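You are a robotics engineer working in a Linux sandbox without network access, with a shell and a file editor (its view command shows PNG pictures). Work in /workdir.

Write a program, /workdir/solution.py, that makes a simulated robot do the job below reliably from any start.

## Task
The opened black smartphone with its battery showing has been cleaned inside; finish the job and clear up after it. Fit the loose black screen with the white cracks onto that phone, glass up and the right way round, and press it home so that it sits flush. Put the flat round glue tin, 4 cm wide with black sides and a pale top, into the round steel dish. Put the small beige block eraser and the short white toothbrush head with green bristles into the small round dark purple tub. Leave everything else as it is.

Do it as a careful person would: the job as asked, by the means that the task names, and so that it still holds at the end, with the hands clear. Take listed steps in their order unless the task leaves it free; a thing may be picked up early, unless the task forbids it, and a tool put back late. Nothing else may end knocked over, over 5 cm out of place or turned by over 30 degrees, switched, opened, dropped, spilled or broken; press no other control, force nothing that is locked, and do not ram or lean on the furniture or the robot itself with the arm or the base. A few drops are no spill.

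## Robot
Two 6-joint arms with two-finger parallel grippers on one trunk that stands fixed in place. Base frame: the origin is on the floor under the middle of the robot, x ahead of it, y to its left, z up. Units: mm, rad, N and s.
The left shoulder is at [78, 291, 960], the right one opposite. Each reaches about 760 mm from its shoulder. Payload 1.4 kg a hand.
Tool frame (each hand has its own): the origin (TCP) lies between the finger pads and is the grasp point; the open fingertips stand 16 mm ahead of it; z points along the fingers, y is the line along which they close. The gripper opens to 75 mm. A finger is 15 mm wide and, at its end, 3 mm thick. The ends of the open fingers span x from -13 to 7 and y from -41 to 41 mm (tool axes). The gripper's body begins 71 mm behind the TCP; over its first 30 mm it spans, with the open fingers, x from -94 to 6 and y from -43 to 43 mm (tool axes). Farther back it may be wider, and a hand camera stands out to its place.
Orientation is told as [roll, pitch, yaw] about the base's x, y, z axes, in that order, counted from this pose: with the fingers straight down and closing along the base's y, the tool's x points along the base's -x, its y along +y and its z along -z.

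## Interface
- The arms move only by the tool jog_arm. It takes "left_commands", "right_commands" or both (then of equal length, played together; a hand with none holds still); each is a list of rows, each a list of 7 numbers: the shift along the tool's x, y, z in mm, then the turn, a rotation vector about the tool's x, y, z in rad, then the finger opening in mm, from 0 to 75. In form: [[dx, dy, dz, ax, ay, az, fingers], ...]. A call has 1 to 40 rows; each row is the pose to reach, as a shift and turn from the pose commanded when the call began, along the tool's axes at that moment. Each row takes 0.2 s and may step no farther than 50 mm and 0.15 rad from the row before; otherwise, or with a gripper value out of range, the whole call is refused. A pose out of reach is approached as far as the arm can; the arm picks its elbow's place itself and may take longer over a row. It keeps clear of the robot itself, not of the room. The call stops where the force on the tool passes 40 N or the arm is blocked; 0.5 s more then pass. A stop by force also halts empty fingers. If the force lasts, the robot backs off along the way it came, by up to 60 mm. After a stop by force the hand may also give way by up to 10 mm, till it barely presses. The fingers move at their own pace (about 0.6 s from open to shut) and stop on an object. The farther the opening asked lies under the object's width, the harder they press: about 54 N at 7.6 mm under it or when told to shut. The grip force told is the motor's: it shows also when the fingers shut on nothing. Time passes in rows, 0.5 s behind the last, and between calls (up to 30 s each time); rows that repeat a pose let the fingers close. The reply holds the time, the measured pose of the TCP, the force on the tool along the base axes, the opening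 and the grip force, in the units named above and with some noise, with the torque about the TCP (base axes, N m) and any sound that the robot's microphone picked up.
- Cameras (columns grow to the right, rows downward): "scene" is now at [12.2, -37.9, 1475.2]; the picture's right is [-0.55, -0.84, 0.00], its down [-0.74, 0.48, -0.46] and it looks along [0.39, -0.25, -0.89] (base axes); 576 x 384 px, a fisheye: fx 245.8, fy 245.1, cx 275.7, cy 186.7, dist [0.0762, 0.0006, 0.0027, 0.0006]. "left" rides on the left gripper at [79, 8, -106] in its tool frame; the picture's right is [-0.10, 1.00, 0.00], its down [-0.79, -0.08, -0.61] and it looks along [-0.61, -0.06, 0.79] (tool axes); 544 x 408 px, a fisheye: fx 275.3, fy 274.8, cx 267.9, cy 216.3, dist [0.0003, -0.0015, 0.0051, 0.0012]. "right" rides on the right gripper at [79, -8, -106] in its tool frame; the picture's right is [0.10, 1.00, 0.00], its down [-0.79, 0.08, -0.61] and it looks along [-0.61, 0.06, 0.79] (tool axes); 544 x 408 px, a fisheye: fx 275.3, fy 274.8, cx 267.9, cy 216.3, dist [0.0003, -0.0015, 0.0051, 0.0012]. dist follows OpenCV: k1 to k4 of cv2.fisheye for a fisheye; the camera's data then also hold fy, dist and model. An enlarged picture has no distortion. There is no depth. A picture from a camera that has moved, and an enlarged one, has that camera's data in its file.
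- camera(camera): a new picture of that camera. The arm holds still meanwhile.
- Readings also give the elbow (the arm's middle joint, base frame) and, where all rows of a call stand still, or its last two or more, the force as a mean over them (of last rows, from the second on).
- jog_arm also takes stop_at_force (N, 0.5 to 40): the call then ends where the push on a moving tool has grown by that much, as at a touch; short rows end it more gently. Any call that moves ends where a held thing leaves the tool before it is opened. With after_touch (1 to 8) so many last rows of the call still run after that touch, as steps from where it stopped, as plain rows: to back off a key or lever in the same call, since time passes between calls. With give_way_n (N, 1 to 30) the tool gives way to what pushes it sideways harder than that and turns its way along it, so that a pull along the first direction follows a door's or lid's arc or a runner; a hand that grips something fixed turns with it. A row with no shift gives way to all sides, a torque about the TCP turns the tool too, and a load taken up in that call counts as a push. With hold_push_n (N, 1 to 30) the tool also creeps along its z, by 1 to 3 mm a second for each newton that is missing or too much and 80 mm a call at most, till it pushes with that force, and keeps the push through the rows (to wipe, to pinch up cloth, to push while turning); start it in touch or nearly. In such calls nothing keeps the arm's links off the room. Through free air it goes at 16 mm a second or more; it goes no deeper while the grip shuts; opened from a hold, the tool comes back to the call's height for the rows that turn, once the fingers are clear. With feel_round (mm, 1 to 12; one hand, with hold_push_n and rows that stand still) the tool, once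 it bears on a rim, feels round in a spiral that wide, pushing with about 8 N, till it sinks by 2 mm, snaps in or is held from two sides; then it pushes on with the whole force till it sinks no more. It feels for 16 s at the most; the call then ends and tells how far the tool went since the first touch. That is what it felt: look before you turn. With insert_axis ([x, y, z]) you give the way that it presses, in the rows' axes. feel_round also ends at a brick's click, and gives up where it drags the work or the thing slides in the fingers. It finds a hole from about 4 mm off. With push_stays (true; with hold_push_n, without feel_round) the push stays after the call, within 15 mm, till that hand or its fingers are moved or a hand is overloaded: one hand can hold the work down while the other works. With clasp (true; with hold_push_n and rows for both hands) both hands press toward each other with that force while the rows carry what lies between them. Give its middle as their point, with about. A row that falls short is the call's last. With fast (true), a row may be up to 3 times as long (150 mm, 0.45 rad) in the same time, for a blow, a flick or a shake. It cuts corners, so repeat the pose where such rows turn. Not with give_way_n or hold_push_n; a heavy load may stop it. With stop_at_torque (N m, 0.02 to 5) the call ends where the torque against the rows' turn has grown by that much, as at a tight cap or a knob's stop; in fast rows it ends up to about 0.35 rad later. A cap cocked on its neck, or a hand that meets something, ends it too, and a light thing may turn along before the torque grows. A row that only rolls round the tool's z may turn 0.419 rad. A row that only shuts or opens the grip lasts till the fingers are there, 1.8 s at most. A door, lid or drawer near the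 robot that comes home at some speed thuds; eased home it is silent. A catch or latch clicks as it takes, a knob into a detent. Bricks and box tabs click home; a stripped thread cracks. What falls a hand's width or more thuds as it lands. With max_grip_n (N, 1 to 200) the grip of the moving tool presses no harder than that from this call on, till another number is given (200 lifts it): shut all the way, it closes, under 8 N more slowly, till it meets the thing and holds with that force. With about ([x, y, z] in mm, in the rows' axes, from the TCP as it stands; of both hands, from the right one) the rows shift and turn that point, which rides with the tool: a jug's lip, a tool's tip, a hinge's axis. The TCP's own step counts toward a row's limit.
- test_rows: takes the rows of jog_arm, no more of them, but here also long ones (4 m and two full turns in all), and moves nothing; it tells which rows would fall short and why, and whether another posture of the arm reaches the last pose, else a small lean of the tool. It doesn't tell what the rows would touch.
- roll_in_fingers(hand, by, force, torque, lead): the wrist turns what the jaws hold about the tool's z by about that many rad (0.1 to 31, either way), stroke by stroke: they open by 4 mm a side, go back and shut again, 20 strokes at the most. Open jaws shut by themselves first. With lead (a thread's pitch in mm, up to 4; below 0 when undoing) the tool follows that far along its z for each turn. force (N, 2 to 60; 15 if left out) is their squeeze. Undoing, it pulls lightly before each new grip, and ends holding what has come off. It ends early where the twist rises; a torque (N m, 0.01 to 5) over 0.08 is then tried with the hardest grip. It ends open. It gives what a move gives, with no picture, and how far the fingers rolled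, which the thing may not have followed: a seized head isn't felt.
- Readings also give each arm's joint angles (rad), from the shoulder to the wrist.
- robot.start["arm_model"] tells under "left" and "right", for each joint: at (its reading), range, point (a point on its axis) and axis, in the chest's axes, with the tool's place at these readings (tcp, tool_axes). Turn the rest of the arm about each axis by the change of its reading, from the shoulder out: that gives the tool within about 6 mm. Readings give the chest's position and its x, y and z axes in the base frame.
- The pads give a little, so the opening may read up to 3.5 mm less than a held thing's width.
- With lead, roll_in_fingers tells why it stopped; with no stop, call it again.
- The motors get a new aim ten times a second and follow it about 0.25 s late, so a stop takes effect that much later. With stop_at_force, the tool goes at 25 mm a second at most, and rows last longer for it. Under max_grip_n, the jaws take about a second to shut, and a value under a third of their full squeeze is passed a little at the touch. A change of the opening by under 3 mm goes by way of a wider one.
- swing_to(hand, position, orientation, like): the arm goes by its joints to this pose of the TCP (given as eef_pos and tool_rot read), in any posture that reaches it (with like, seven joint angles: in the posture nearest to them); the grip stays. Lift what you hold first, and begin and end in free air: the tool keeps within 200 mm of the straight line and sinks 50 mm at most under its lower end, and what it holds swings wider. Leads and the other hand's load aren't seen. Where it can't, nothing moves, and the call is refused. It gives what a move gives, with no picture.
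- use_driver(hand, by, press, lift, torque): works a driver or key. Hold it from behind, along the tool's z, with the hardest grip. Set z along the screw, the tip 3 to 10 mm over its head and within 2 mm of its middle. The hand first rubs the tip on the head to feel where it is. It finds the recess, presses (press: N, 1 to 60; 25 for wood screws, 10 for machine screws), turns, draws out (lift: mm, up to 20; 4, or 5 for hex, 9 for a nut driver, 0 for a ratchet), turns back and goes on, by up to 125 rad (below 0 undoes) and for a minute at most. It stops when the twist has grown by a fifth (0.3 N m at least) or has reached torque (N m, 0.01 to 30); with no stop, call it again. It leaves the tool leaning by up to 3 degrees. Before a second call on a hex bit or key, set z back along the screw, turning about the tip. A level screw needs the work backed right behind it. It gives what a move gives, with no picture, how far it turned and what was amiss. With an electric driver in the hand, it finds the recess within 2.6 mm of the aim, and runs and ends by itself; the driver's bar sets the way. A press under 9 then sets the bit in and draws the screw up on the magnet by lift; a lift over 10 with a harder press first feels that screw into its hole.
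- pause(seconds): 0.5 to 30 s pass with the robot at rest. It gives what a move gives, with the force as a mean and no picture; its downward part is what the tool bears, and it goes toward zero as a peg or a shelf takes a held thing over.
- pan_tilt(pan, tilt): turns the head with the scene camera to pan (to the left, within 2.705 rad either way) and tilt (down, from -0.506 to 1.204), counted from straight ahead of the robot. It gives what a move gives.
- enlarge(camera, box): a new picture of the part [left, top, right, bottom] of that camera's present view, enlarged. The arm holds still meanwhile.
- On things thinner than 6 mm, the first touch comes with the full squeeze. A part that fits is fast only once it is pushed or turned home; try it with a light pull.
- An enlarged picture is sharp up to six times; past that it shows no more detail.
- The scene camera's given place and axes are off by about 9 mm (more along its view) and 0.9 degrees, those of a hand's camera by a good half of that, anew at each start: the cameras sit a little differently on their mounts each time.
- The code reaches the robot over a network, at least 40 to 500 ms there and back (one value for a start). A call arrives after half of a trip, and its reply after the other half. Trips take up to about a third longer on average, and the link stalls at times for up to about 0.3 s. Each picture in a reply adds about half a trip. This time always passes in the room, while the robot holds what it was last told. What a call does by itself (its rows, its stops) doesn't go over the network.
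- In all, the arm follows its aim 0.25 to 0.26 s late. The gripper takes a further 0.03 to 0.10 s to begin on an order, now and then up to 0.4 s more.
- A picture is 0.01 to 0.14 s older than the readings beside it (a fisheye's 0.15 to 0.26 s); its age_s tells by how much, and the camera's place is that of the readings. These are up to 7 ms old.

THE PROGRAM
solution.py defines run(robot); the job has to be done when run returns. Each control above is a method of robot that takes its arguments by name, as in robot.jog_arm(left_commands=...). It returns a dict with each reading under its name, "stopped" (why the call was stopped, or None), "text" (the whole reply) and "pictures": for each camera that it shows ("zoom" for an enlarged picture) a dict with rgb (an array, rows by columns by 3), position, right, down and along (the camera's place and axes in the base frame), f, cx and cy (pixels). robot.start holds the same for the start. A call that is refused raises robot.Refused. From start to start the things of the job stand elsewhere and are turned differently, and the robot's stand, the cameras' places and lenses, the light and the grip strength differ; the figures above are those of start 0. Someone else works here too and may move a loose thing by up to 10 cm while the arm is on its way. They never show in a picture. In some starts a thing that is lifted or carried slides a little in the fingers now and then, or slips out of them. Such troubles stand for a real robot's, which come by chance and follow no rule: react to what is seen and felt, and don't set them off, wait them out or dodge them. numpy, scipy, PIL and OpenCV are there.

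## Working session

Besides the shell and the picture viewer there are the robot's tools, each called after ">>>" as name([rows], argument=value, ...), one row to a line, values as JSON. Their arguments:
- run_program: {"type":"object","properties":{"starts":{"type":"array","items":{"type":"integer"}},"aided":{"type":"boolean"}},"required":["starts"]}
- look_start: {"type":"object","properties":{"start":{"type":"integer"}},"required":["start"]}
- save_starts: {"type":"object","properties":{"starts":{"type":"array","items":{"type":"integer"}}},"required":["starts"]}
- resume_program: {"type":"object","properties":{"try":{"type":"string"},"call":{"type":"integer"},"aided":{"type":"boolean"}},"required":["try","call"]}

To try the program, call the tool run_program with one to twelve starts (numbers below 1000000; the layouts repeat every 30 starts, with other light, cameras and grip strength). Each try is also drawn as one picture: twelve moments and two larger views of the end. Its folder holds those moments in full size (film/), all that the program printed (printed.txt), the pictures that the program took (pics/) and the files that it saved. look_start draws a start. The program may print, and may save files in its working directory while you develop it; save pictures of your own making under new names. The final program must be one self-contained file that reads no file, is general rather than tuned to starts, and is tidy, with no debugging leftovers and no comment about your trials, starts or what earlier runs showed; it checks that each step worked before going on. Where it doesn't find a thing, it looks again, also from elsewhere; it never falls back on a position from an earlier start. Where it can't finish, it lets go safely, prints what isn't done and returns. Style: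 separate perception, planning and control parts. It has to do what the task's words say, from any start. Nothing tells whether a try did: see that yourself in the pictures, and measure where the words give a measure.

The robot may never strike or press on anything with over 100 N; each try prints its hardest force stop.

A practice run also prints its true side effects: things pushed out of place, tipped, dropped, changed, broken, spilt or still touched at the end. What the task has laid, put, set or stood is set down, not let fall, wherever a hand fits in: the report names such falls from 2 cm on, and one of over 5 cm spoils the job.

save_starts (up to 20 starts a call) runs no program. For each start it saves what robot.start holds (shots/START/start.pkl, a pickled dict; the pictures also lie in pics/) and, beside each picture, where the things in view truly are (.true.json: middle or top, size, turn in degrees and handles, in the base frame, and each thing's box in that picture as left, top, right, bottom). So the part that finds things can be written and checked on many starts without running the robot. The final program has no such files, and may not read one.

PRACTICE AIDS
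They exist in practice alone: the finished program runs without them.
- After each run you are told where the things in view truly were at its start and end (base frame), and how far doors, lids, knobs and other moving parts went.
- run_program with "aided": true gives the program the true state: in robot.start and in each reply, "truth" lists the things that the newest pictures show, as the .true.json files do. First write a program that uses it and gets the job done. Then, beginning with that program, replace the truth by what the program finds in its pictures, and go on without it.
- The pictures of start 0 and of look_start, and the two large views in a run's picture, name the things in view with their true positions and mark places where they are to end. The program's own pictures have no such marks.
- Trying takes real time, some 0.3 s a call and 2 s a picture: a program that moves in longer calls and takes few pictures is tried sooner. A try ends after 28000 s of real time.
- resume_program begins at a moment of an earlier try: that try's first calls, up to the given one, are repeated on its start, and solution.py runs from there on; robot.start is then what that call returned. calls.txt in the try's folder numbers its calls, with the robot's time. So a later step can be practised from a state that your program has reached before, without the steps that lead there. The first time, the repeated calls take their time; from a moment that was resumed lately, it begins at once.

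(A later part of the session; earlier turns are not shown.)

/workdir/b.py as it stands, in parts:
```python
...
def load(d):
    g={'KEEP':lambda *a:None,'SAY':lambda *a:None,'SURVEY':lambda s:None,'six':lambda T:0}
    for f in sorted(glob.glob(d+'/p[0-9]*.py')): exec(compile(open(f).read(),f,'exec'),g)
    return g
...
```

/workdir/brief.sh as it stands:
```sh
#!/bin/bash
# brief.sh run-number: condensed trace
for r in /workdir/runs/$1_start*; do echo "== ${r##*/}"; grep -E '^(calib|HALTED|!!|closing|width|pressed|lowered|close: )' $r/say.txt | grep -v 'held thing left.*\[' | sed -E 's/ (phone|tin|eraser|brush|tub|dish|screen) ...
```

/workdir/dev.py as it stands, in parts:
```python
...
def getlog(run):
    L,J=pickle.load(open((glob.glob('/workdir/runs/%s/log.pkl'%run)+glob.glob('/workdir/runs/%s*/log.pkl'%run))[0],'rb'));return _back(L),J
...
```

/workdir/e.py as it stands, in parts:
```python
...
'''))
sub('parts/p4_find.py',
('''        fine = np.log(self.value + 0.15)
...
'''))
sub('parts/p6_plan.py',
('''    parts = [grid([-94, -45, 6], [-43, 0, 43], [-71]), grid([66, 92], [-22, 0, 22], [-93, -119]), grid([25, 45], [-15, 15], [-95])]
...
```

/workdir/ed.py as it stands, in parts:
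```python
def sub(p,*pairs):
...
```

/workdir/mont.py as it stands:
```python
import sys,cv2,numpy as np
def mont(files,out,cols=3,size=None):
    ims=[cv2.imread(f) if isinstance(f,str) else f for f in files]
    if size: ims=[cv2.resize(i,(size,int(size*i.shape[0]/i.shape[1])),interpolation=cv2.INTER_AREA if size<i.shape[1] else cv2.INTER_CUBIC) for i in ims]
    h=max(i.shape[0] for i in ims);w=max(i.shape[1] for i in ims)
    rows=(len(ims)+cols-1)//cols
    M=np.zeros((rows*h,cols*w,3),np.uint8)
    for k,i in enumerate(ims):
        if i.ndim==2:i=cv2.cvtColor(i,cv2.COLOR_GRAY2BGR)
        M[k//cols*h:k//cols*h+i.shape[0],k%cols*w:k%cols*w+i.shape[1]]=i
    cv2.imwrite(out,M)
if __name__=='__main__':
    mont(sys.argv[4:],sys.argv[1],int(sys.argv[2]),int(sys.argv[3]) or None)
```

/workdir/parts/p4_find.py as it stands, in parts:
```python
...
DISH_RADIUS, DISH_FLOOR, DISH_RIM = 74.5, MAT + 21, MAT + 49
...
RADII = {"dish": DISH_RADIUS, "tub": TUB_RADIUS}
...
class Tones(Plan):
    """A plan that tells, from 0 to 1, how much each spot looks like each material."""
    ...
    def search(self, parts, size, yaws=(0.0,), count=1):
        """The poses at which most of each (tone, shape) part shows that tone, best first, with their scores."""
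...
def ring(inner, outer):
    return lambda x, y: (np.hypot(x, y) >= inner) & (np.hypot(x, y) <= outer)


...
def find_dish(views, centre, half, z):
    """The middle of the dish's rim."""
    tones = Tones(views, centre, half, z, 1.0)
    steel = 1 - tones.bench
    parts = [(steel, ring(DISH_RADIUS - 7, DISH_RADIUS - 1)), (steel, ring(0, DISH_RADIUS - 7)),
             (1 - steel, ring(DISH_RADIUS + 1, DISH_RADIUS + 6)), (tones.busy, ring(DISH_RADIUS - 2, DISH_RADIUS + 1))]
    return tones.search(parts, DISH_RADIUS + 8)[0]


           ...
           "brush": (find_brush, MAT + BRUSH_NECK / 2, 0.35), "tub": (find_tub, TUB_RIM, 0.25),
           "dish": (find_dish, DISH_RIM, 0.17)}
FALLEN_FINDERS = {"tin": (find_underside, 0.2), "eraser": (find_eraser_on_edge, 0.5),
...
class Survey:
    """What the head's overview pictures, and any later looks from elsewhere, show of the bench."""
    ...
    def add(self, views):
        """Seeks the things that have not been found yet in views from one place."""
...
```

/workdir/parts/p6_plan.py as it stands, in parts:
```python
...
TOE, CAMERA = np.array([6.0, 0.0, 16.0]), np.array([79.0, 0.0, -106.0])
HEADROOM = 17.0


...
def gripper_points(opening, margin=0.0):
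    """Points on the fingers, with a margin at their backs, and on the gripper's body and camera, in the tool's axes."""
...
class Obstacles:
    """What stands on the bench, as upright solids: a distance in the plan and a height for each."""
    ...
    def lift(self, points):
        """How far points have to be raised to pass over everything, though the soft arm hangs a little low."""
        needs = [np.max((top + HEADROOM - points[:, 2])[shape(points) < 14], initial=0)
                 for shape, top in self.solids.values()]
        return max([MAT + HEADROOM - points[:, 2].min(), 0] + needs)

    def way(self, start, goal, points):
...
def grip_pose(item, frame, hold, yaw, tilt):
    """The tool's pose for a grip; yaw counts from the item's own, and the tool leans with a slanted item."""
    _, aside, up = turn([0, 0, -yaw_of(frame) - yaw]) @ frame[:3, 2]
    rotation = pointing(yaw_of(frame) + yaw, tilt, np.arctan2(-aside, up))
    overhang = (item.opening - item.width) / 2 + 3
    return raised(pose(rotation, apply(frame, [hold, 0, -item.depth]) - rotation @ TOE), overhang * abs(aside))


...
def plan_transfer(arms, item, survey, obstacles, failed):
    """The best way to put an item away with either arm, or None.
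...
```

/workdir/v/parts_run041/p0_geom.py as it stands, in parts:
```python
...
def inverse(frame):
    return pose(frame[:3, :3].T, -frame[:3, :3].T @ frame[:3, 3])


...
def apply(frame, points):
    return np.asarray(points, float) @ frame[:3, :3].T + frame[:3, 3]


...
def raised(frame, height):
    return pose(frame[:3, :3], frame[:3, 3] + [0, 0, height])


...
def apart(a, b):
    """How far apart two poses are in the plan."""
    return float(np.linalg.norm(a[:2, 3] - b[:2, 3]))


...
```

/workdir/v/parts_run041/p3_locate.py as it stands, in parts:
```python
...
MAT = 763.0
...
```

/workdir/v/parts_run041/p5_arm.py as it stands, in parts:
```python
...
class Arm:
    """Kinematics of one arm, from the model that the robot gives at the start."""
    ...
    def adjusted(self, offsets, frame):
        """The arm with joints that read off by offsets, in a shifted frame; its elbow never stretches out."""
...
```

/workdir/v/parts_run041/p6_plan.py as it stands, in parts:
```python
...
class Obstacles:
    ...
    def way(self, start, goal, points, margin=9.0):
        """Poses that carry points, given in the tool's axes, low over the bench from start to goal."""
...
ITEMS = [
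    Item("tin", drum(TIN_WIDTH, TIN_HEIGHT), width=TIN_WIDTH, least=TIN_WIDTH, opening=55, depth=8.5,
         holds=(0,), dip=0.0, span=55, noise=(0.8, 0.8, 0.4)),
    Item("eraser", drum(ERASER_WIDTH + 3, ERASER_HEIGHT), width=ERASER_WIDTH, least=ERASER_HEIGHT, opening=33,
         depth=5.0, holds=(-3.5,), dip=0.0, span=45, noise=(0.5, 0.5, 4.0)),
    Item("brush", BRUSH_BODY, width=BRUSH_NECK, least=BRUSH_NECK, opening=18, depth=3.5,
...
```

View /workdir/v/m.png

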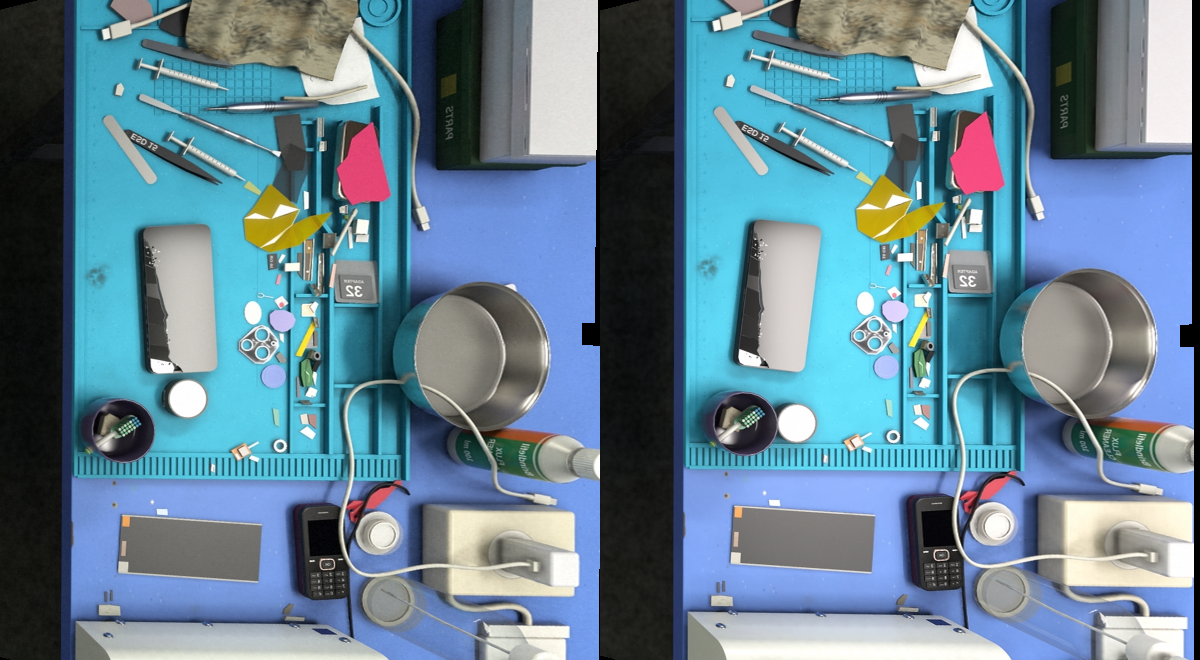

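```bash
cd /workdir; cat > t17.py <<'E'
from dev import *
import os
from multiprocessing import Pool
def one(run):
    L,J=getlog(run)
    vs=[e for e in L if e[0]=='tiles'][0][1]
    out=[]
    for pad in (0,60):
        tones=Tones(vs,Survey.CENTRE,np.add(Survey.HALF,pad),DISH_RIM,1.0)
        steel = 1 - tones.bench
        parts = [(steel, ring(DISH_RADIUS - 7, DISH_RADIUS - 1)), (steel, ring(0, DISH_RADIUS - 7)),
             (1 - steel, ring(DISH_RADIUS + 1, DISH_RADIUS + 6)), (tones.busy, ring(DISH_RADIUS - 2, DISH_RADIUS + 1))]
        r=tones.search(parts, DISH_RADIUS + 8,count=4)
        other=[x for x in r if apart(x[0],r[0][0])>40][:1]
        out.append('%s %.2f  next %s'%(r[0][0][:2,3].round(),r[0][1],other and (other[0][0][:2,3].round(),round(other[0][1],2))))
    return run+' '+' | '.join(out)
if __name__=='__main__':
    runs=[os.path.basename(r) for r in sorted(glob.glob('runs/028*')+glob.glob('runs/029*')+glob.glob('runs/039*'))]
    with Pool(2) as p:
        for o in p.map(one,runs): print(o)
E
OMP_NUM_THREADS=1 python3 t17.py
```

```text
028_start30 [623.  24.] 0.45  next (array([363., -47.]), 0.17) | [623.  24.] 0.45  next (array([363., -47.]), 0.17)
028_start31 [651.  40.] 0.44  next (array([387., -30.]), 0.17) | [651.  40.] 0.44  next (array([387., -30.]), 0.16)
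028_start32 [605.  24.] 0.46  next (array([346., -48.]), 0.18) | [605.  24.] 0.46  next (array([346., -48.]), 0.18)
028_start33 [657.  53.] 0.48  next (array([396., -24.]), 0.16) | [657.  53.] 0.48  next (array([396., -24.]), 0.16)
028_start34 [660. -21.] 0.43  next (array([398., -89.]), 0.16) | [660. -21.] 0.43  next (array([398., -89.]), 0.16)
028_start35 [658.  79.] 0.48  next (array([396.,   3.]), 0.16) | [658.  79.] 0.48  next (array([618.,  83.]), 0.16)
028_start36 [650.  25.] 0.48  next (array([389., -46.]), 0.16) | [650.  25.] 0.48  next (array([389., -46.]), 0.16)
028_start37 [662. -20.] 0.45  next (array([398., -88.]), 0.18) | [662. -20.] 0.45  next (array([398., -88.]), 0.18)
029_start38 [627.  40.] 0.41  next (array([367., -34.]), 0.18) | [627.  40.] 0.41  next (array([367., -34.]), 0.18)
029_start39 [601.  37.] 0.48  next (array([342., -37.]), 0.18) | [601.  37.] 0.48  next (array([342., -37.]), 0.18)
029_start40 [647. -20.] 0.46  next (array([389., -93.]), 0.16) | [647. -20.] 0.46  next (array([389., -93.]), 0.16)
029_start41 [672.  40.] 0.42  next (array([408., -36.]), 0.17) | [672.  40.] 0.42  next (array([408., -36.]), 0.17)
029_start42 [664.  43.] 0.44  next (array([404., -32.]), 0.18) | [664.  43.] 0.44  next (array([404., -32.]), 0.18)
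029_start43 [668. -12.] 0.41  next (array([405., -83.]), 0.17) | [668. -12.] 0.41  next (array([405., -83.]), 0.17)
029_start44 [658.  34.] 0.45  next (array([395., -39.]), 0.16) | [658.  34.] 0.45  next (array([395., -39.]), 0.16)
029_start45 [663.  75.] 0.49  next (array([752., 231.]), 0.16) | [663.  75.] 0.49  next (array([801., 389.]), 0.18)
029_start46 [651. -27.] 0.48  next (array([389., -93.]), 0.18) | [651. -27.] 0.48  next (array([389., -93.]), 0.18)
029_start47 [646.  -7.] 0.48  next (array([581., 326.]), 0.19) | [646.  -7.] 0.48  next (array([385., -76.]), 0.18)
029_start48 [646.  42.] 0.46  next (array([384., -30.]), 0.16) | [646.  42.] 0.46  next (array([384., -30.]), 0.16)
029_start49 [661.  28.] 0.45  next (array([400., -47.]), 0.16) | [661.  28.] 0.45  next (array([400., -47.]), 0.16)
039_start50 [645.  47.] 0.47  next (array([383., -27.]), 0.17) | [645.  47.] 0.47  next (array([383., -27.]), 0.17)
039_start51 [611.  45.] 0.47  next (array([352., -30.]), 0.18) | [611.  45.] 0.47  next (array([352., -30.]), 0.18)
039_start52 [654.  40.] 0.47  next (array([392., -35.]), 0.17) | [654.  40.] 0.47  next (array([392., -35.]), 0.17)
039_start53 [616.  36.] 0.44  next (array([356., -36.]), 0.17) | [616.  36.] 0.44  next (array([356., -36.]), 0.17)
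039_start54 [660.  95.] 0.46  next (array([ 731., -186.]), 0.18) | [660.  95.] 0.46  next (array([620.,  99.]), 0.16)
039_start55 [607.  91.] 0.45  next (array([351.,  14.]), 0.17) | [607.  91.] 0.45  next (array([351.,  14.]), 0.17)
039_start56 [603.  30.] 0.46  next (array([345., -42.]), 0.18) | [603.  30.] 0.45  next (array([345., -42.]), 0.18)
039_start57 [656.  78.] 0.44  next (array([394.,   1.]), 0.15) | [656.  78.] 0.44  next (array([394.,   1.]), 0.15)
039_start58 [621.  81.] 0.41  next (array([360.,   6.]), 0.18) | [621.  81.] 0.41  next (array([360.,   6.]), 0.18)
039_start59 [600.  84.] 0.49  next (array([342.,   8.]), 0.18) | [600.  84.] 0.49  next (array([342.,   8.]), 0.18)
```

```bash
cd /workdir; python3 - <<'E'
from ed import sub
sub('parts/p4_find.py',
('''    """The middle of the dish's rim."""
    tones = Tones(views, centre, half, z, 1.0)
''','''    """The middle of the dish's rim, which may reach far beyond the searched area."""
    tones = Tones(views, centre, np.add(half, 60), z, 1.0)
'''),
('"dish": (find_dish, DISH_RIM, 0.17)','"dish": (find_dish, DISH_RIM, 0.21)'))
E
cat > t18.py <<'E'
from dev import *
import dev
dev.SAY=lambda *a:None
start=pickle.load(open('shots/0/start.pkl','rb'))
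arms={s:Arm(start,s).adjusted(np.zeros(6),np.eye(4)) for s in('left','right')}
L,J=getlog('042_start60')
T=[e for e in L if e[0]=='tiles']
for k,item in zip((1,2,3),ITEMS):
    sv=Survey(T[k][1]);ob=Obstacles(sv,item.name)
    p=plan_transfer(arms,item,sv,ob,[])
    fr=sv.things[item.name];g=grip_pose(item,fr,p.hold,p.grip_yaw,p.grip_tilt)
    held=apply(inverse(g)@fr,item.body);H=sv.things[item.holder]
    h=H[2,3]+8-apply(H@p.release,held)[:,2].min()
    w=ob.way(g,raised(H@p.release,h),np.vstack([gripper_points(item.width),held]))
    print(item.name,p.side)
    print(' low',np.array([apply(f,held)[:,2].min() for f in w]).round())
    print(' rim gap',np.array([(np.hypot(*(apply(f,held)[:,:2]-H[:2,3]).T)-RADII[item.holder]).min() for f in w]).round())
E
python3 t18.py; ./mk.sh
```

```text
tin left
 low [793. 793. 793. 793. 793. 794. 793. 794. 801. 809. 817. 824. 825. 826. 828. 831. 832. 833. 833. 833. 833. 833. 833. 833. 833. 833. 824.]
 rim gap [109. 102.  95.  87.  80.  72.  65.  57.  50.  43.  35.  28.  21.  13.   6.  -1.  -9. -16. -23. -30. -37. -44. -52. -59. -67. -73. -73.]
eraser right
 low [780. 780. 780. 780. 782. 789. 790. 790. 790. 790. 790. 790. 791. 799. 807. 814. 815. 815. 815. 815. 815. 815. 815.]
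 rim gap [205. 193. 182. 170. 159. 148. 136. 125. 113. 102.  90.  79.  68.  56.  45.  33.  22.  11.  -1. -12. -23. -31. -20.]
brush left
 low [783. 783. 783. 788. 795. 802. 806. 808. 812. 817. 817. 817. 817. 816. 815.]
 rim gap [ 80.  70.  60.  50.  40.  30.  20.  11.   2.  -7. -14. -20. -25. -31. -29.]
```

>>> run_program(starts=[60,61,5,34], aided=true)

```text
start 60: the program ran to its end; ended at 306 s after 170 calls; force stops 0; side effects: none; picture: runs/043_start60/film.png
truly, at the start (base frame, mm): cracked phone middle [459.0, -44.0, 766.0], turned -93.0 degrees; UV glue tin middle [465.0, 95.0, 768.0], turned -90.0 degrees; screw dish top [658.0, 35.0, 784.0], turned -90.0 degrees; rubber eraser middle [581.0, -55.0, 773.0], turned -90.0 degrees; screw tub middle [386.0, 94.0, 781.0], turned 5.0 degrees; toothbrush head middle [523.0, 94.0, 769.0], turned -43.0 degrees; abrasive pad middle [408.0, -363.0, 767.0], turned -91.0 degrees; data plug middle [391.0, -331.0, 768.0], turned 165.0 degrees; tape wad middle [391.0, 292.0, 761.0], turned -90.0 degrees; backlight panel middle [476.0, 225.0, 761.0], turned -177.0 degrees; cracked screen middle [383.0, -40.0, 765.0], turned -92.0 degrees; glue crumb middle [397.0, -269.0, 764.0], turned -90.0 degrees; back film middle [469.0, -346.0, 766.0], turned -90.0 degrees; flux syringe plunger middle [437.0, -290.0, 766.0], slid to 0.0 (shut 0.0, open 19.0); charging port flex middle [534.0, 116.0, 766.0], turned -118.0 degrees; laminator power switch middle [347.0, 425.0, 809.0], turned to -12.0 degrees (shut -12.0, open 12.0)
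truly, at the end (base frame, mm): cracked phone middle [459.0, -44.0, 766.0], turned -93.0 degrees; UV glue tin middle [646.0, 38.0, 790.0], turned -158.0 degrees; screw dish top [658.0, 35.0, 784.0], turned -90.0 degrees; rubber eraser middle [385.0, 93.0, 773.0], turned -69.0 degrees; screw tub middle [386.0, 94.0, 781.0], turned 5.0 degrees; toothbrush head middle [382.0, 99.0, 784.0], turned -34.0 degrees; laminator lid middle [486.0, 452.0, 861.0], turned to -0.0 degrees (shut 0.0, open 100.0); tape wad middle [391.0, 292.0, 761.0], turned -90.0 degrees; contact strip middle [388.0, 279.0, 760.0], turned -90.0 degrees; contact strip middle [394.0, 277.0, 760.0], turned -90.0 degrees; data plug middle [391.0, -331.0, 768.0], turned 165.0 degrees; glue crumb middle [397.0, -269.0, 764.0], turned -90.0 degrees; abrasive pad middle [408.0, -363.0, 767.0], turned -91.0 degrees; vacuum laminator middle [485.0, 452.0, 806.0], turned -90.0 degrees; flux syringe plunger middle [437.0, -290.0, 766.0], slid to 0.0 (shut 0.0, open 19.0); steel spatula middle [408.0, -204.0, 765.0], turned 54.0 degrees
truly, parts that move: flux syringe plunger slides from 0 (shut) to 19 (open) mm: 0 at the start, 0 to 0 on the way, 0 at the end; laminator power switch turns from -12 (shut) to 12 (open) degrees: -12 at the start, -12 to -12 on the way, -12 at the end; steel tweezers arm turns from 3 (shut) to 0 (open) degrees: 3 at the start, 3 to 3 on the way, 3 at the end; laminator lid turns from 0 (shut) to 100 (open) degrees: -0 at the start, -0 to -0 on the way, -0 at the end; laminator start button slides from 0 (shut) to 2 (open) mm: -0 at the start, -0 to -0 on the way, -0 at the end; black tweezers arm turns from 3 (shut) to 0 (open) degrees: 3 at the start, 3 to 3 on the way, 3 at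 the end; glue syringe plunger slides from 0 (shut) to 19 (open) mm: 0 at the start, 0 to 0 on the way, 0 at the end
The job is done.

start 61: the program ran to its end; ended at 329 s after 176 calls; force stops 0; side effects: none; picture: runs/043_start61/film.png
truly, at the start (base frame, mm): cracked phone middle [459.0, -44.0, 766.0], turned -93.0 degrees; UV glue tin middle [465.0, 95.0, 768.0], turned -90.0 degrees; screw dish top [658.0, 35.0, 784.0], turned -90.0 degrees; rubber eraser middle [581.0, -55.0, 773.0], turned -90.0 degrees; screw tub middle [396.0, 93.0, 780.0], turned -3.0 degrees; toothbrush head middle [523.0, 94.0, 769.0], turned -43.0 degrees; cracked screen middle [383.0, -40.0, 765.0], turned -92.0 degrees; steel spatula middle [408.0, -204.0, 765.0], turned 54.0 degrees; black tweezers arm middle [446.0, -199.0, 767.0], turned to 3.0 degrees (shut 3.0, open 0.0); black tweezers middle [453.0, -195.0, 764.0], turned 29.0 degrees; phone battery middle [458.0, -54.0, 766.0], turned -93.0 degrees; glue crumb middle [397.0, -269.0, 764.0], turned -90.0 degrees; tape wad middle [391.0, 292.0, 761.0], turned -90.0 degrees; glue syringe plunger middle [467.0, -208.0, 766.0], slid to 0.0 (shut 0.0, open 19.0); glue syringe middle [499.0, -189.0, 766.0], turned -150.0 degrees; backlight panel middle [476.0, 225.0, 761.0], turned -177.0 degrees
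truly, at the end (base frame, mm): cracked phone middle [460.0, -44.0, 766.0], turned -93.0 degrees; UV glue tin middle [653.0, 39.0, 790.0], turned -110.0 degrees; screw dish top [658.0, 35.0, 784.0], turned -90.0 degrees; rubber eraser middle [393.0, 90.0, 772.0], turned -64.0 degrees; screw tub middle [396.0, 93.0, 780.0], turned -3.0 degrees; toothbrush head middle [398.0, 105.0, 785.0], turned -35.0 degrees; laminator lid middle [486.0, 452.0, 861.0], turned to -0.0 degrees (shut 0.0, open 100.0); data plug middle [391.0, -331.0, 768.0], turned 165.0 degrees; glue crumb middle [397.0, -269.0, 764.0], turned -90.0 degrees; abrasive pad middle [408.0, -363.0, 767.0], turned -91.0 degrees; flux syringe plunger middle [437.0, -290.0, 766.0], slid to 0.0 (shut 0.0, open 19.0); tape wad middle [391.0, 292.0, 761.0], turned -90.0 degrees; contact strip middle [388.0, 279.0, 760.0], turned -90.0 degrees; steel spatula middle [408.0, -204.0, 765.0], turned 54.0 degrees; contact strip middle [394.0, 277.0, 760.0], turned -90.0 degrees; steel tweezers arm middle [463.0, -308.0, 767.0], turned to 3.0 degrees (shut 3.0, open 0.0)
truly, parts that move: black tweezers arm turns from 3 (shut) to 0 (open) degrees: 3 at the start, 3 to 3 on the way, 3 at the end; glue syringe plunger slides from 0 (shut) to 19 (open) mm: 0 at the start, 0 to 0 on the way, 0 at the end; flux syringe plunger slides from 0 (shut) to 19 (open) mm: 0 at the start, 0 to 0 on the way, 0 at the end; laminator power switch turns from -12 (shut) to 12 (open) degrees: -12 at the start, -12 to -12 on the way, -12 at the end; laminator lid turns from 0 (shut) to 100 (open) degrees: -0 at the start, -0 to -0 on the way, -0 at the end; laminator start button slides from 0 (shut) to 2 (open) mm: -0 at the start,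 -0 to -0 on the way, -0 at the end; steel tweezers arm turns from 3 (shut) to 0 (open) degrees: 3 at the start, 3 to 3 on the way, 3 at the end
The job is done.

start 5: the program ran to its end; ended at 307 s after 158 calls; force stops 0; side effects: none; picture: runs/043_start5/film.png
truly, at the start (base frame, mm): cracked phone middle [459.0, 6.0, 766.0], turned -93.0 degrees; UV glue tin middle [465.0, 145.0, 768.0], turned -90.0 degrees; screw dish top [658.0, 85.0, 784.0], turned -90.0 degrees; rubber eraser middle [581.0, -5.0, 773.0], turned -90.0 degrees; screw tub middle [390.0, 135.0, 779.0], turned 178.0 degrees; toothbrush head middle [523.0, 144.0, 769.0], turned -43.0 degrees; cracked screen middle [383.0, 10.0, 765.0], turned -92.0 degrees; steel spatula middle [408.0, -154.0, 765.0], turned 54.0 degrees; black tweezers arm middle [446.0, -149.0, 767.0], turned to 3.0 degrees (shut 3.0, open 0.0); glue crumb middle [397.0, -219.0, 764.0], turned -90.0 degrees; black tweezers middle [453.0, -145.0, 764.0], turned 29.0 degrees; phone battery middle [458.0, -4.0, 766.0], turned -93.0 degrees; tape wad middle [391.0, 342.0, 761.0], turned -90.0 degrees; glue syringe plunger middle [467.0, -158.0, 766.0], slid to 0.0 (shut 0.0, open 19.0); backlight panel middle [476.0, 275.0, 761.0], turned -177.0 degrees; flux syringe plunger middle [437.0, -240.0, 766.0], slid to 0.0 (shut 0.0, open 19.0)
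truly, at the end (base frame, mm): cracked phone middle [459.0, 6.0, 766.0], turned -93.0 degrees; UV glue tin middle [637.0, 84.0, 790.0], turned -157.0 degrees; screw dish top [658.0, 85.0, 784.0], turned -90.0 degrees; rubber eraser middle [382.0, 136.0, 771.0], turned -97.0 degrees; screw tub middle [390.0, 135.0, 779.0], turned 178.0 degrees; toothbrush head middle [387.0, 140.0, 787.0], turned -32.0 degrees; data plug middle [391.0, -281.0, 768.0], turned 165.0 degrees; abrasive pad middle [408.0, -313.0, 767.0], turned -91.0 degrees; laminator lid middle [486.0, 502.0, 861.0], turned to -0.0 degrees (shut 0.0, open 100.0); glue crumb middle [397.0, -219.0, 764.0], turned -90.0 degrees; contact strip middle [388.0, 329.0, 760.0], turned -90.0 degrees; contact strip middle [394.0, 327.0, 760.0], turned -90.0 degrees; tape wad middle [391.0, 342.0, 761.0], turned -90.0 degrees; flux syringe plunger middle [437.0, -240.0, 766.0], slid to 0.0 (shut 0.0, open 19.0); steel tweezers arm middle [463.0, -258.0, 767.0], turned to 3.0 degrees (shut 3.0, open 0.0); steel tweezers middle [469.0, -256.0, 764.0], turned 16.0 degrees
truly, parts that move: black tweezers arm turns from 3 (shut) to 0 (open) degrees: 3 at the start, 3 to 3 on the way, 3 at the end; glue syringe plunger slides from 0 (shut) to 19 (open) mm: 0 at the start, 0 to 0 on the way, 0 at the end; flux syringe plunger slides from 0 (shut) to 19 (open) mm: 0 at the start, 0 to 0 on the way, 0 at the end; laminator power switch turns from -12 (shut) to 12 (open) degrees: -12 at the start, -12 to -12 on the way, -12 at the end; laminator lid turns from 0 (shut) to 100 (open) degrees: -0 at the start, -0 to -0 on the way, -0 at the end; laminator start button slides from 0 (shut) to 2 (open) mm: -0 at the start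, -0 to -0 on the way, -0 at the end; steel tweezers arm turns from 3 (shut) to 0 (open) degrees: 3 at the start, 3 to 3 on the way, 3 at the end
The job is done.

start 34: the program ran to its end; ended at 322 s after 156 calls; force stops 0; side effects: none; picture: runs/043_start34/film.png
truly, at the start (base frame, mm): cracked phone middle [459.0, -94.0, 766.0], turned -93.0 degrees; UV glue tin middle [465.0, 45.0, 768.0], turned -90.0 degrees; screw dish top [658.0, -15.0, 784.0], turned -90.0 degrees; rubber eraser middle [581.0, -105.0, 773.0], turned -90.0 degrees; screw tub middle [383.0, 35.0, 780.0], turned -91.0 degrees; toothbrush head middle [523.0, 44.0, 769.0], turned -43.0 degrees; cracked screen middle [383.0, -90.0, 765.0], turned -92.0 degrees; steel spatula middle [408.0, -254.0, 765.0], turned 54.0 degrees; tape wad middle [391.0, 242.0, 761.0], turned -90.0 degrees; phone battery middle [458.0, -104.0, 766.0], turned -93.0 degrees; black tweezers arm middle [446.0, -249.0, 767.0], turned to 3.0 degrees (shut 3.0, open 0.0); black tweezers middle [453.0, -245.0, 764.0], turned 29.0 degrees; backlight panel middle [476.0, 175.0, 761.0], turned -177.0 degrees; glue crumb middle [397.0, -319.0, 764.0], turned -90.0 degrees; glue syringe plunger middle [467.0, -258.0, 766.0], slid to 0.0 (shut 0.0, open 19.0); glue syringe middle [499.0, -239.0, 766.0], turned -150.0 degrees
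truly, at the end (base frame, mm): cracked phone middle [459.0, -94.0, 766.0], turned -93.0 degrees; UV glue tin middle [644.0, -24.0, 790.0], turned -105.0 degrees; screw dish top [658.0, -15.0, 784.0], turned -90.0 degrees; rubber eraser middle [384.0, 34.0, 772.0], turned -62.0 degrees; screw tub middle [383.0, 35.0, 780.0], turned -91.0 degrees; toothbrush head middle [382.0, 42.0, 783.0], turned -41.0 degrees; laminator lid middle [486.0, 402.0, 861.0], turned to -0.0 degrees (shut 0.0, open 100.0); vacuum laminator middle [485.0, 402.0, 806.0], turned -90.0 degrees; glue crumb middle [397.0, -319.0, 764.0], turned -90.0 degrees; tape wad middle [391.0, 242.0, 761.0], turned -90.0 degrees; data plug middle [391.0, -381.0, 768.0], turned 165.0 degrees; contact strip middle [388.0, 229.0, 760.0], turned -90.0 degrees; steel spatula middle [408.0, -254.0, 765.0], turned 54.0 degrees; contact strip middle [394.0, 227.0, 760.0], turned -90.0 degrees; flux syringe plunger middle [437.0, -340.0, 766.0], slid to 0.0 (shut 0.0, open 19.0); abrasive pad middle [408.0, -413.0, 767.0], turned -91.0 degrees
truly, parts that move: black tweezers arm turns from 3 (shut) to 0 (open) degrees: 3 at the start, 3 to 3 on the way, 3 at the end; glue syringe plunger slides from 0 (shut) to 19 (open) mm: 0 at the start, 0 to 0 on the way, 0 at the end; flux syringe plunger slides from 0 (shut) to 19 (open) mm: 0 at the start, 0 to 0 on the way, 0 at the end; laminator power switch turns from -12 (shut) to 12 (open) degrees: -12 at the start, -12 to -12 on the way, -12 at the end; laminator lid turns from 0 (shut) to 100 (open) degrees: -0 at the start, -0 to -0 on the way, -0 at the end; laminator start button slides from 0 (shut) to 2 (open) mm: -0 at the start, -0 to -0 on the way, -0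 at the end; three key slides from 0 (shut) to 1 (open) mm: -0 at the start, -0 to -0 on the way, -0 at the end
The job is done.
```

```bash
cd /workdir
./brief.sh 043; for r in runs/043*; do echo $r; grep -E "^(carried|lowered|holder|SURVEY)" $r/say.txt | cut -c1-220 | awk 'NR==1||!/^SURVEY/'; done
```

```text
== 043_start34
calib 0.9|calib 0.93|closing at [1.1 1.7 3.7]|width 69.3| ['heard: snap']|pressed 1|width 40.9|lowered [-4.5 0.1 -0.6]|width 25.5|lowered [-1.3 -0.7 -0.3]|width 8.8|lowered [-0.3 0. -1.6]|
== 043_start5
calib 0.91|calib 0.91|closing at [1.5 1.6 2.9]|width 69.2|pressed 0| ['heard: snap']|pressed 1|width 40.7|lowered [-2.1 -1.5 1.7]|width 23.8|lowered [0.5 0.6 1.2]|width 5.3|lowered [0.7 0.1 -3.5]|
== 043_start60
calib 0.91|calib 0.9|closing at [0.6 1.5 3.2]|width 69.2| ['heard: snap']|pressed 1|width 40.7|lowered [-8.4 0.7 -2.9]|width 26.0|lowered [-1.2 -0.1 -0.1]|width 9.1|lowered [-1. 0. 0.2]|
== 043_start61
calib 0.93|calib 0.91|closing at [0.5 0.6 2.5]|width 69.3| ['heard: snap']|pressed 1|close: not seen|width 40.7|lowered [-4.8 0. -2. ]|width 26.0|lowered [-1.9 0.2 -1.8]|width 9.5|lowered [0.2 0.6 -0.3]|
runs/043_start34
SURVEY screen [385 -93 766  88] phone [461 -97 770  86] tin [469  41 774   0] eraser [ 588 -112  772    0] brush [525  42 766 -42] tub [385  32 797   0] dish [660 -21 812   0]
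carried [644.4 -29.8 845. ] tin=([637, -27, 842], -102, 25, [825, 859])
holder dish None
lowered [-4.5  0.1 -0.6] [649.5 -25.7 801.8] low 787.6423134424001 tin=([643, -25, 798], -102, 25, [781, 816]) dish=([658, -15, 791], -90, 0, [770, 812])
carried [385.   33.5 820.5] eraser=([385, 34, 821], -62, 6, [815, 827])
holder tub [-1.9  1.9  0. ]
lowered [-1.3 -0.7 -0.3] [384.3  33.7 778.3] low 771.711522183094 eraser=([384, 34, 780], -62, 6, [774, 786]) tub=([383, 35, 780], -91, 2, [763, 797])
carried [380.8  37.3 836.4] brush=([385, 40, 835], -37, 36, [811, 858])
holder tub [-3. -1. -0.]
lowered [-0.3  0.  -1.6] [377.5  36.1 798.7] low 774.1826312039063 brush=([381, 38, 797], -37, 36, [774, 821]) tub=([383, 35, 780], -91, 2, [763, 797])
runs/043_start5
SURVEY screen [380   7 766  88] phone [456   3 770  86] tin [463 141 774   0] eraser [581 -11 772   0] brush [518 142 766 -44] tub [387 131 797   0] dish [653  79 812   0]
carried [638.8  84.2 832.4] tin=([633, 85, 831], -156, 16, [817, 845])
holder dish None
lowered [-2.1 -1.5  1.7] [641.9  81.5 797.3] low 785.6885164215821 tin=([637, 84, 796], -156, 17, [782, 810]) dish=([658, 85, 791], -90, 0, [770, 812])
carried [386.9 129.8 823.7] eraser=([392, 132, 825], -107, 30, [815, 835])
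holder tub [-1.7  2.5 -0. ]
lowered [0.5 0.6 1.2] [384.1 132.1 775.9] low 767.6565292799004 eraser=([390, 135, 777], -107, 30, [767, 788]) tub=([390, 135, 779], 178, 0, [763, 795])
carried [379.4 134.9 835.3] brush=([388, 137, 824], -29, 64, [793, 856])
holder tub [-3.4  1.2 -0. ]
lowered [ 0.7  0.1 -3.5] [378.  135.5 804.5] low 780.0480362191688 brush=([388, 138, 795], -28, 55, [765, 824]) tub=([390, 135, 779], 178, 0, [763, 795])
runs/043_start60
SURVEY screen [389 -31 766  89] phone [465 -34 770  87] tin [471 105 774   0] eraser [593 -46 772   0] brush [527 106 766 -42] tub [391 103 797   0] dish [666  46 812   0]
carried [650.9  54.9 833.4] tin=([642, 41, 825], -155, 29, [806, 844])
holder dish None
lowered [-8.4  0.7 -2.9] [656.   51.  807.8] low 793.3149257317618 tin=([647, 39, 800], -155, 30, [780, 819]) dish=([658, 35, 791], -90, 0, [770, 812])
carried [386.7 101.7 819.2] eraser=([386, 91, 822], -65, 15, [814, 829])
holder tub [-3.2  1.3  0. ]
lowered [-1.2 -0.1 -0.1] [388.  104.1 780.2] low 771.8628260336337 eraser=([387, 93, 782], -66, 15, [775, 790]) tub=([386, 94, 781], 5, 2, [763, 799])
carried [383.4 106.9 833.7] brush=([386, 97, 833], -32, 27, [813, 853])
holder tub [-2.4 -1.  -0. ]
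lowered [-1.   0.   0.2] [382.4 106.4 796.6] low 775.6069654601613 brush=([385, 97, 796], -32, 28, [776, 816]) tub=([386, 94, 781], 5, 2, [763, 798])
runs/043_start61
SURVEY screen [401 -39 766  88] phone [478 -43 770  87] tin [484  95 774   0] eraser [607 -56 772   0] brush [540  97 766 -42] tub [413  93 797   0] dish [680  36 812   0]
carried [667.1  42.3 838.6] tin=([649, 41, 831], -110, 17, [819, 843])
holder dish None
lowered [-4.8  0.  -2. ] [671.   39.8 803.2] low 791.5482197657019 tin=([652, 40, 796], -110, 18, [784, 808]) dish=([658, 35, 791], -90, 0, [770, 812])
carried [412.   93.8 819.3] eraser=([395, 88, 822], -65, 7, [816, 829])
holder tub [-1.4  1.4  0. ]
lowered [-1.9  0.2 -1.8] [412.1  96.  780.9] low 774.442726399951 eraser=([395, 91, 784], -65, 7, [778, 790]) tub=([396, 93, 780], -3, 2, [763, 797])
carried [406.3  97.  834.4] brush=([397, 95, 837], -31, 28, [816, 857])
holder tub [-2.9  2.3  0. ]
lowered [ 0.2  0.6 -0.3] [402.4  99.8 797.1] low 776.019353461715 brush=([392, 98, 799], -31, 29, [779, 820]) tub=([396, 93, 780], -3, 2, [763, 797])
```

```bash
cd /workdir; python3 - <<'E'
from ed import sub
sub('parts/p6_plan.py',
('''        """How far points have to be raised to pass over everything, though the soft arm hangs a little low."""
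        needs = [np.max((top + HEADROOM - points[:, 2])[shape(points) < 14], initial=0)
                 for shape, top in self.solids.values()]
        return max([MAT + HEADROOM - points[:, 2].min(), 0] + needs)
''','''        """How far points have to be raised to pass over everything; the soft arm may hang low, more so far out."""
        lowest = points[:, 2] - 8 - 0.025 * np.hypot(points[:, 0], points[:, 1])
        needs = [np.max((top - lowest)[shape(points) < 14], initial=0) for shape, top in self.solids.values()]
        return max([MAT - lowest.min(), 0] + needs)
'''),
('''HEADROOM = 17.0
''',''))
E
python3 t18.py; ./mk.sh
```

```text
tin left
 low [797. 797. 797. 797. 797. 797. 797. 799. 807. 815. 822. 830. 831. 832. 834. 836. 838. 839. 839. 840. 840. 840. 840. 839. 839. 839. 831.]
 rim gap [109. 102.  95.  87.  80.  72.  65.  57.  50.  43.  35.  28.  21.  13.   6.  -1.  -9. -16. -23. -30. -37. -44. -52. -59. -67. -73. -73.]
eraser right
 low [786. 786. 786. 786. 786. 793. 794. 794. 794. 794. 794. 794. 794. 801. 809. 816. 817. 817. 817. 817. 817. 817. 817.]
 rim gap [205. 193. 182. 170. 159. 148. 136. 125. 113. 102.  90.  79.  68.  56.  45.  33.  22.  11.  -1. -12. -23. -31. -20.]
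brush left
 low [788. 787. 787. 791. 797. 804. 808. 810. 814. 819. 819. 819. 818. 817. 817.]
 rim gap [ 80.  70.  60.  50.  40.  30.  20.  11.   2.  -7. -14. -20. -25. -31. -29.]
```

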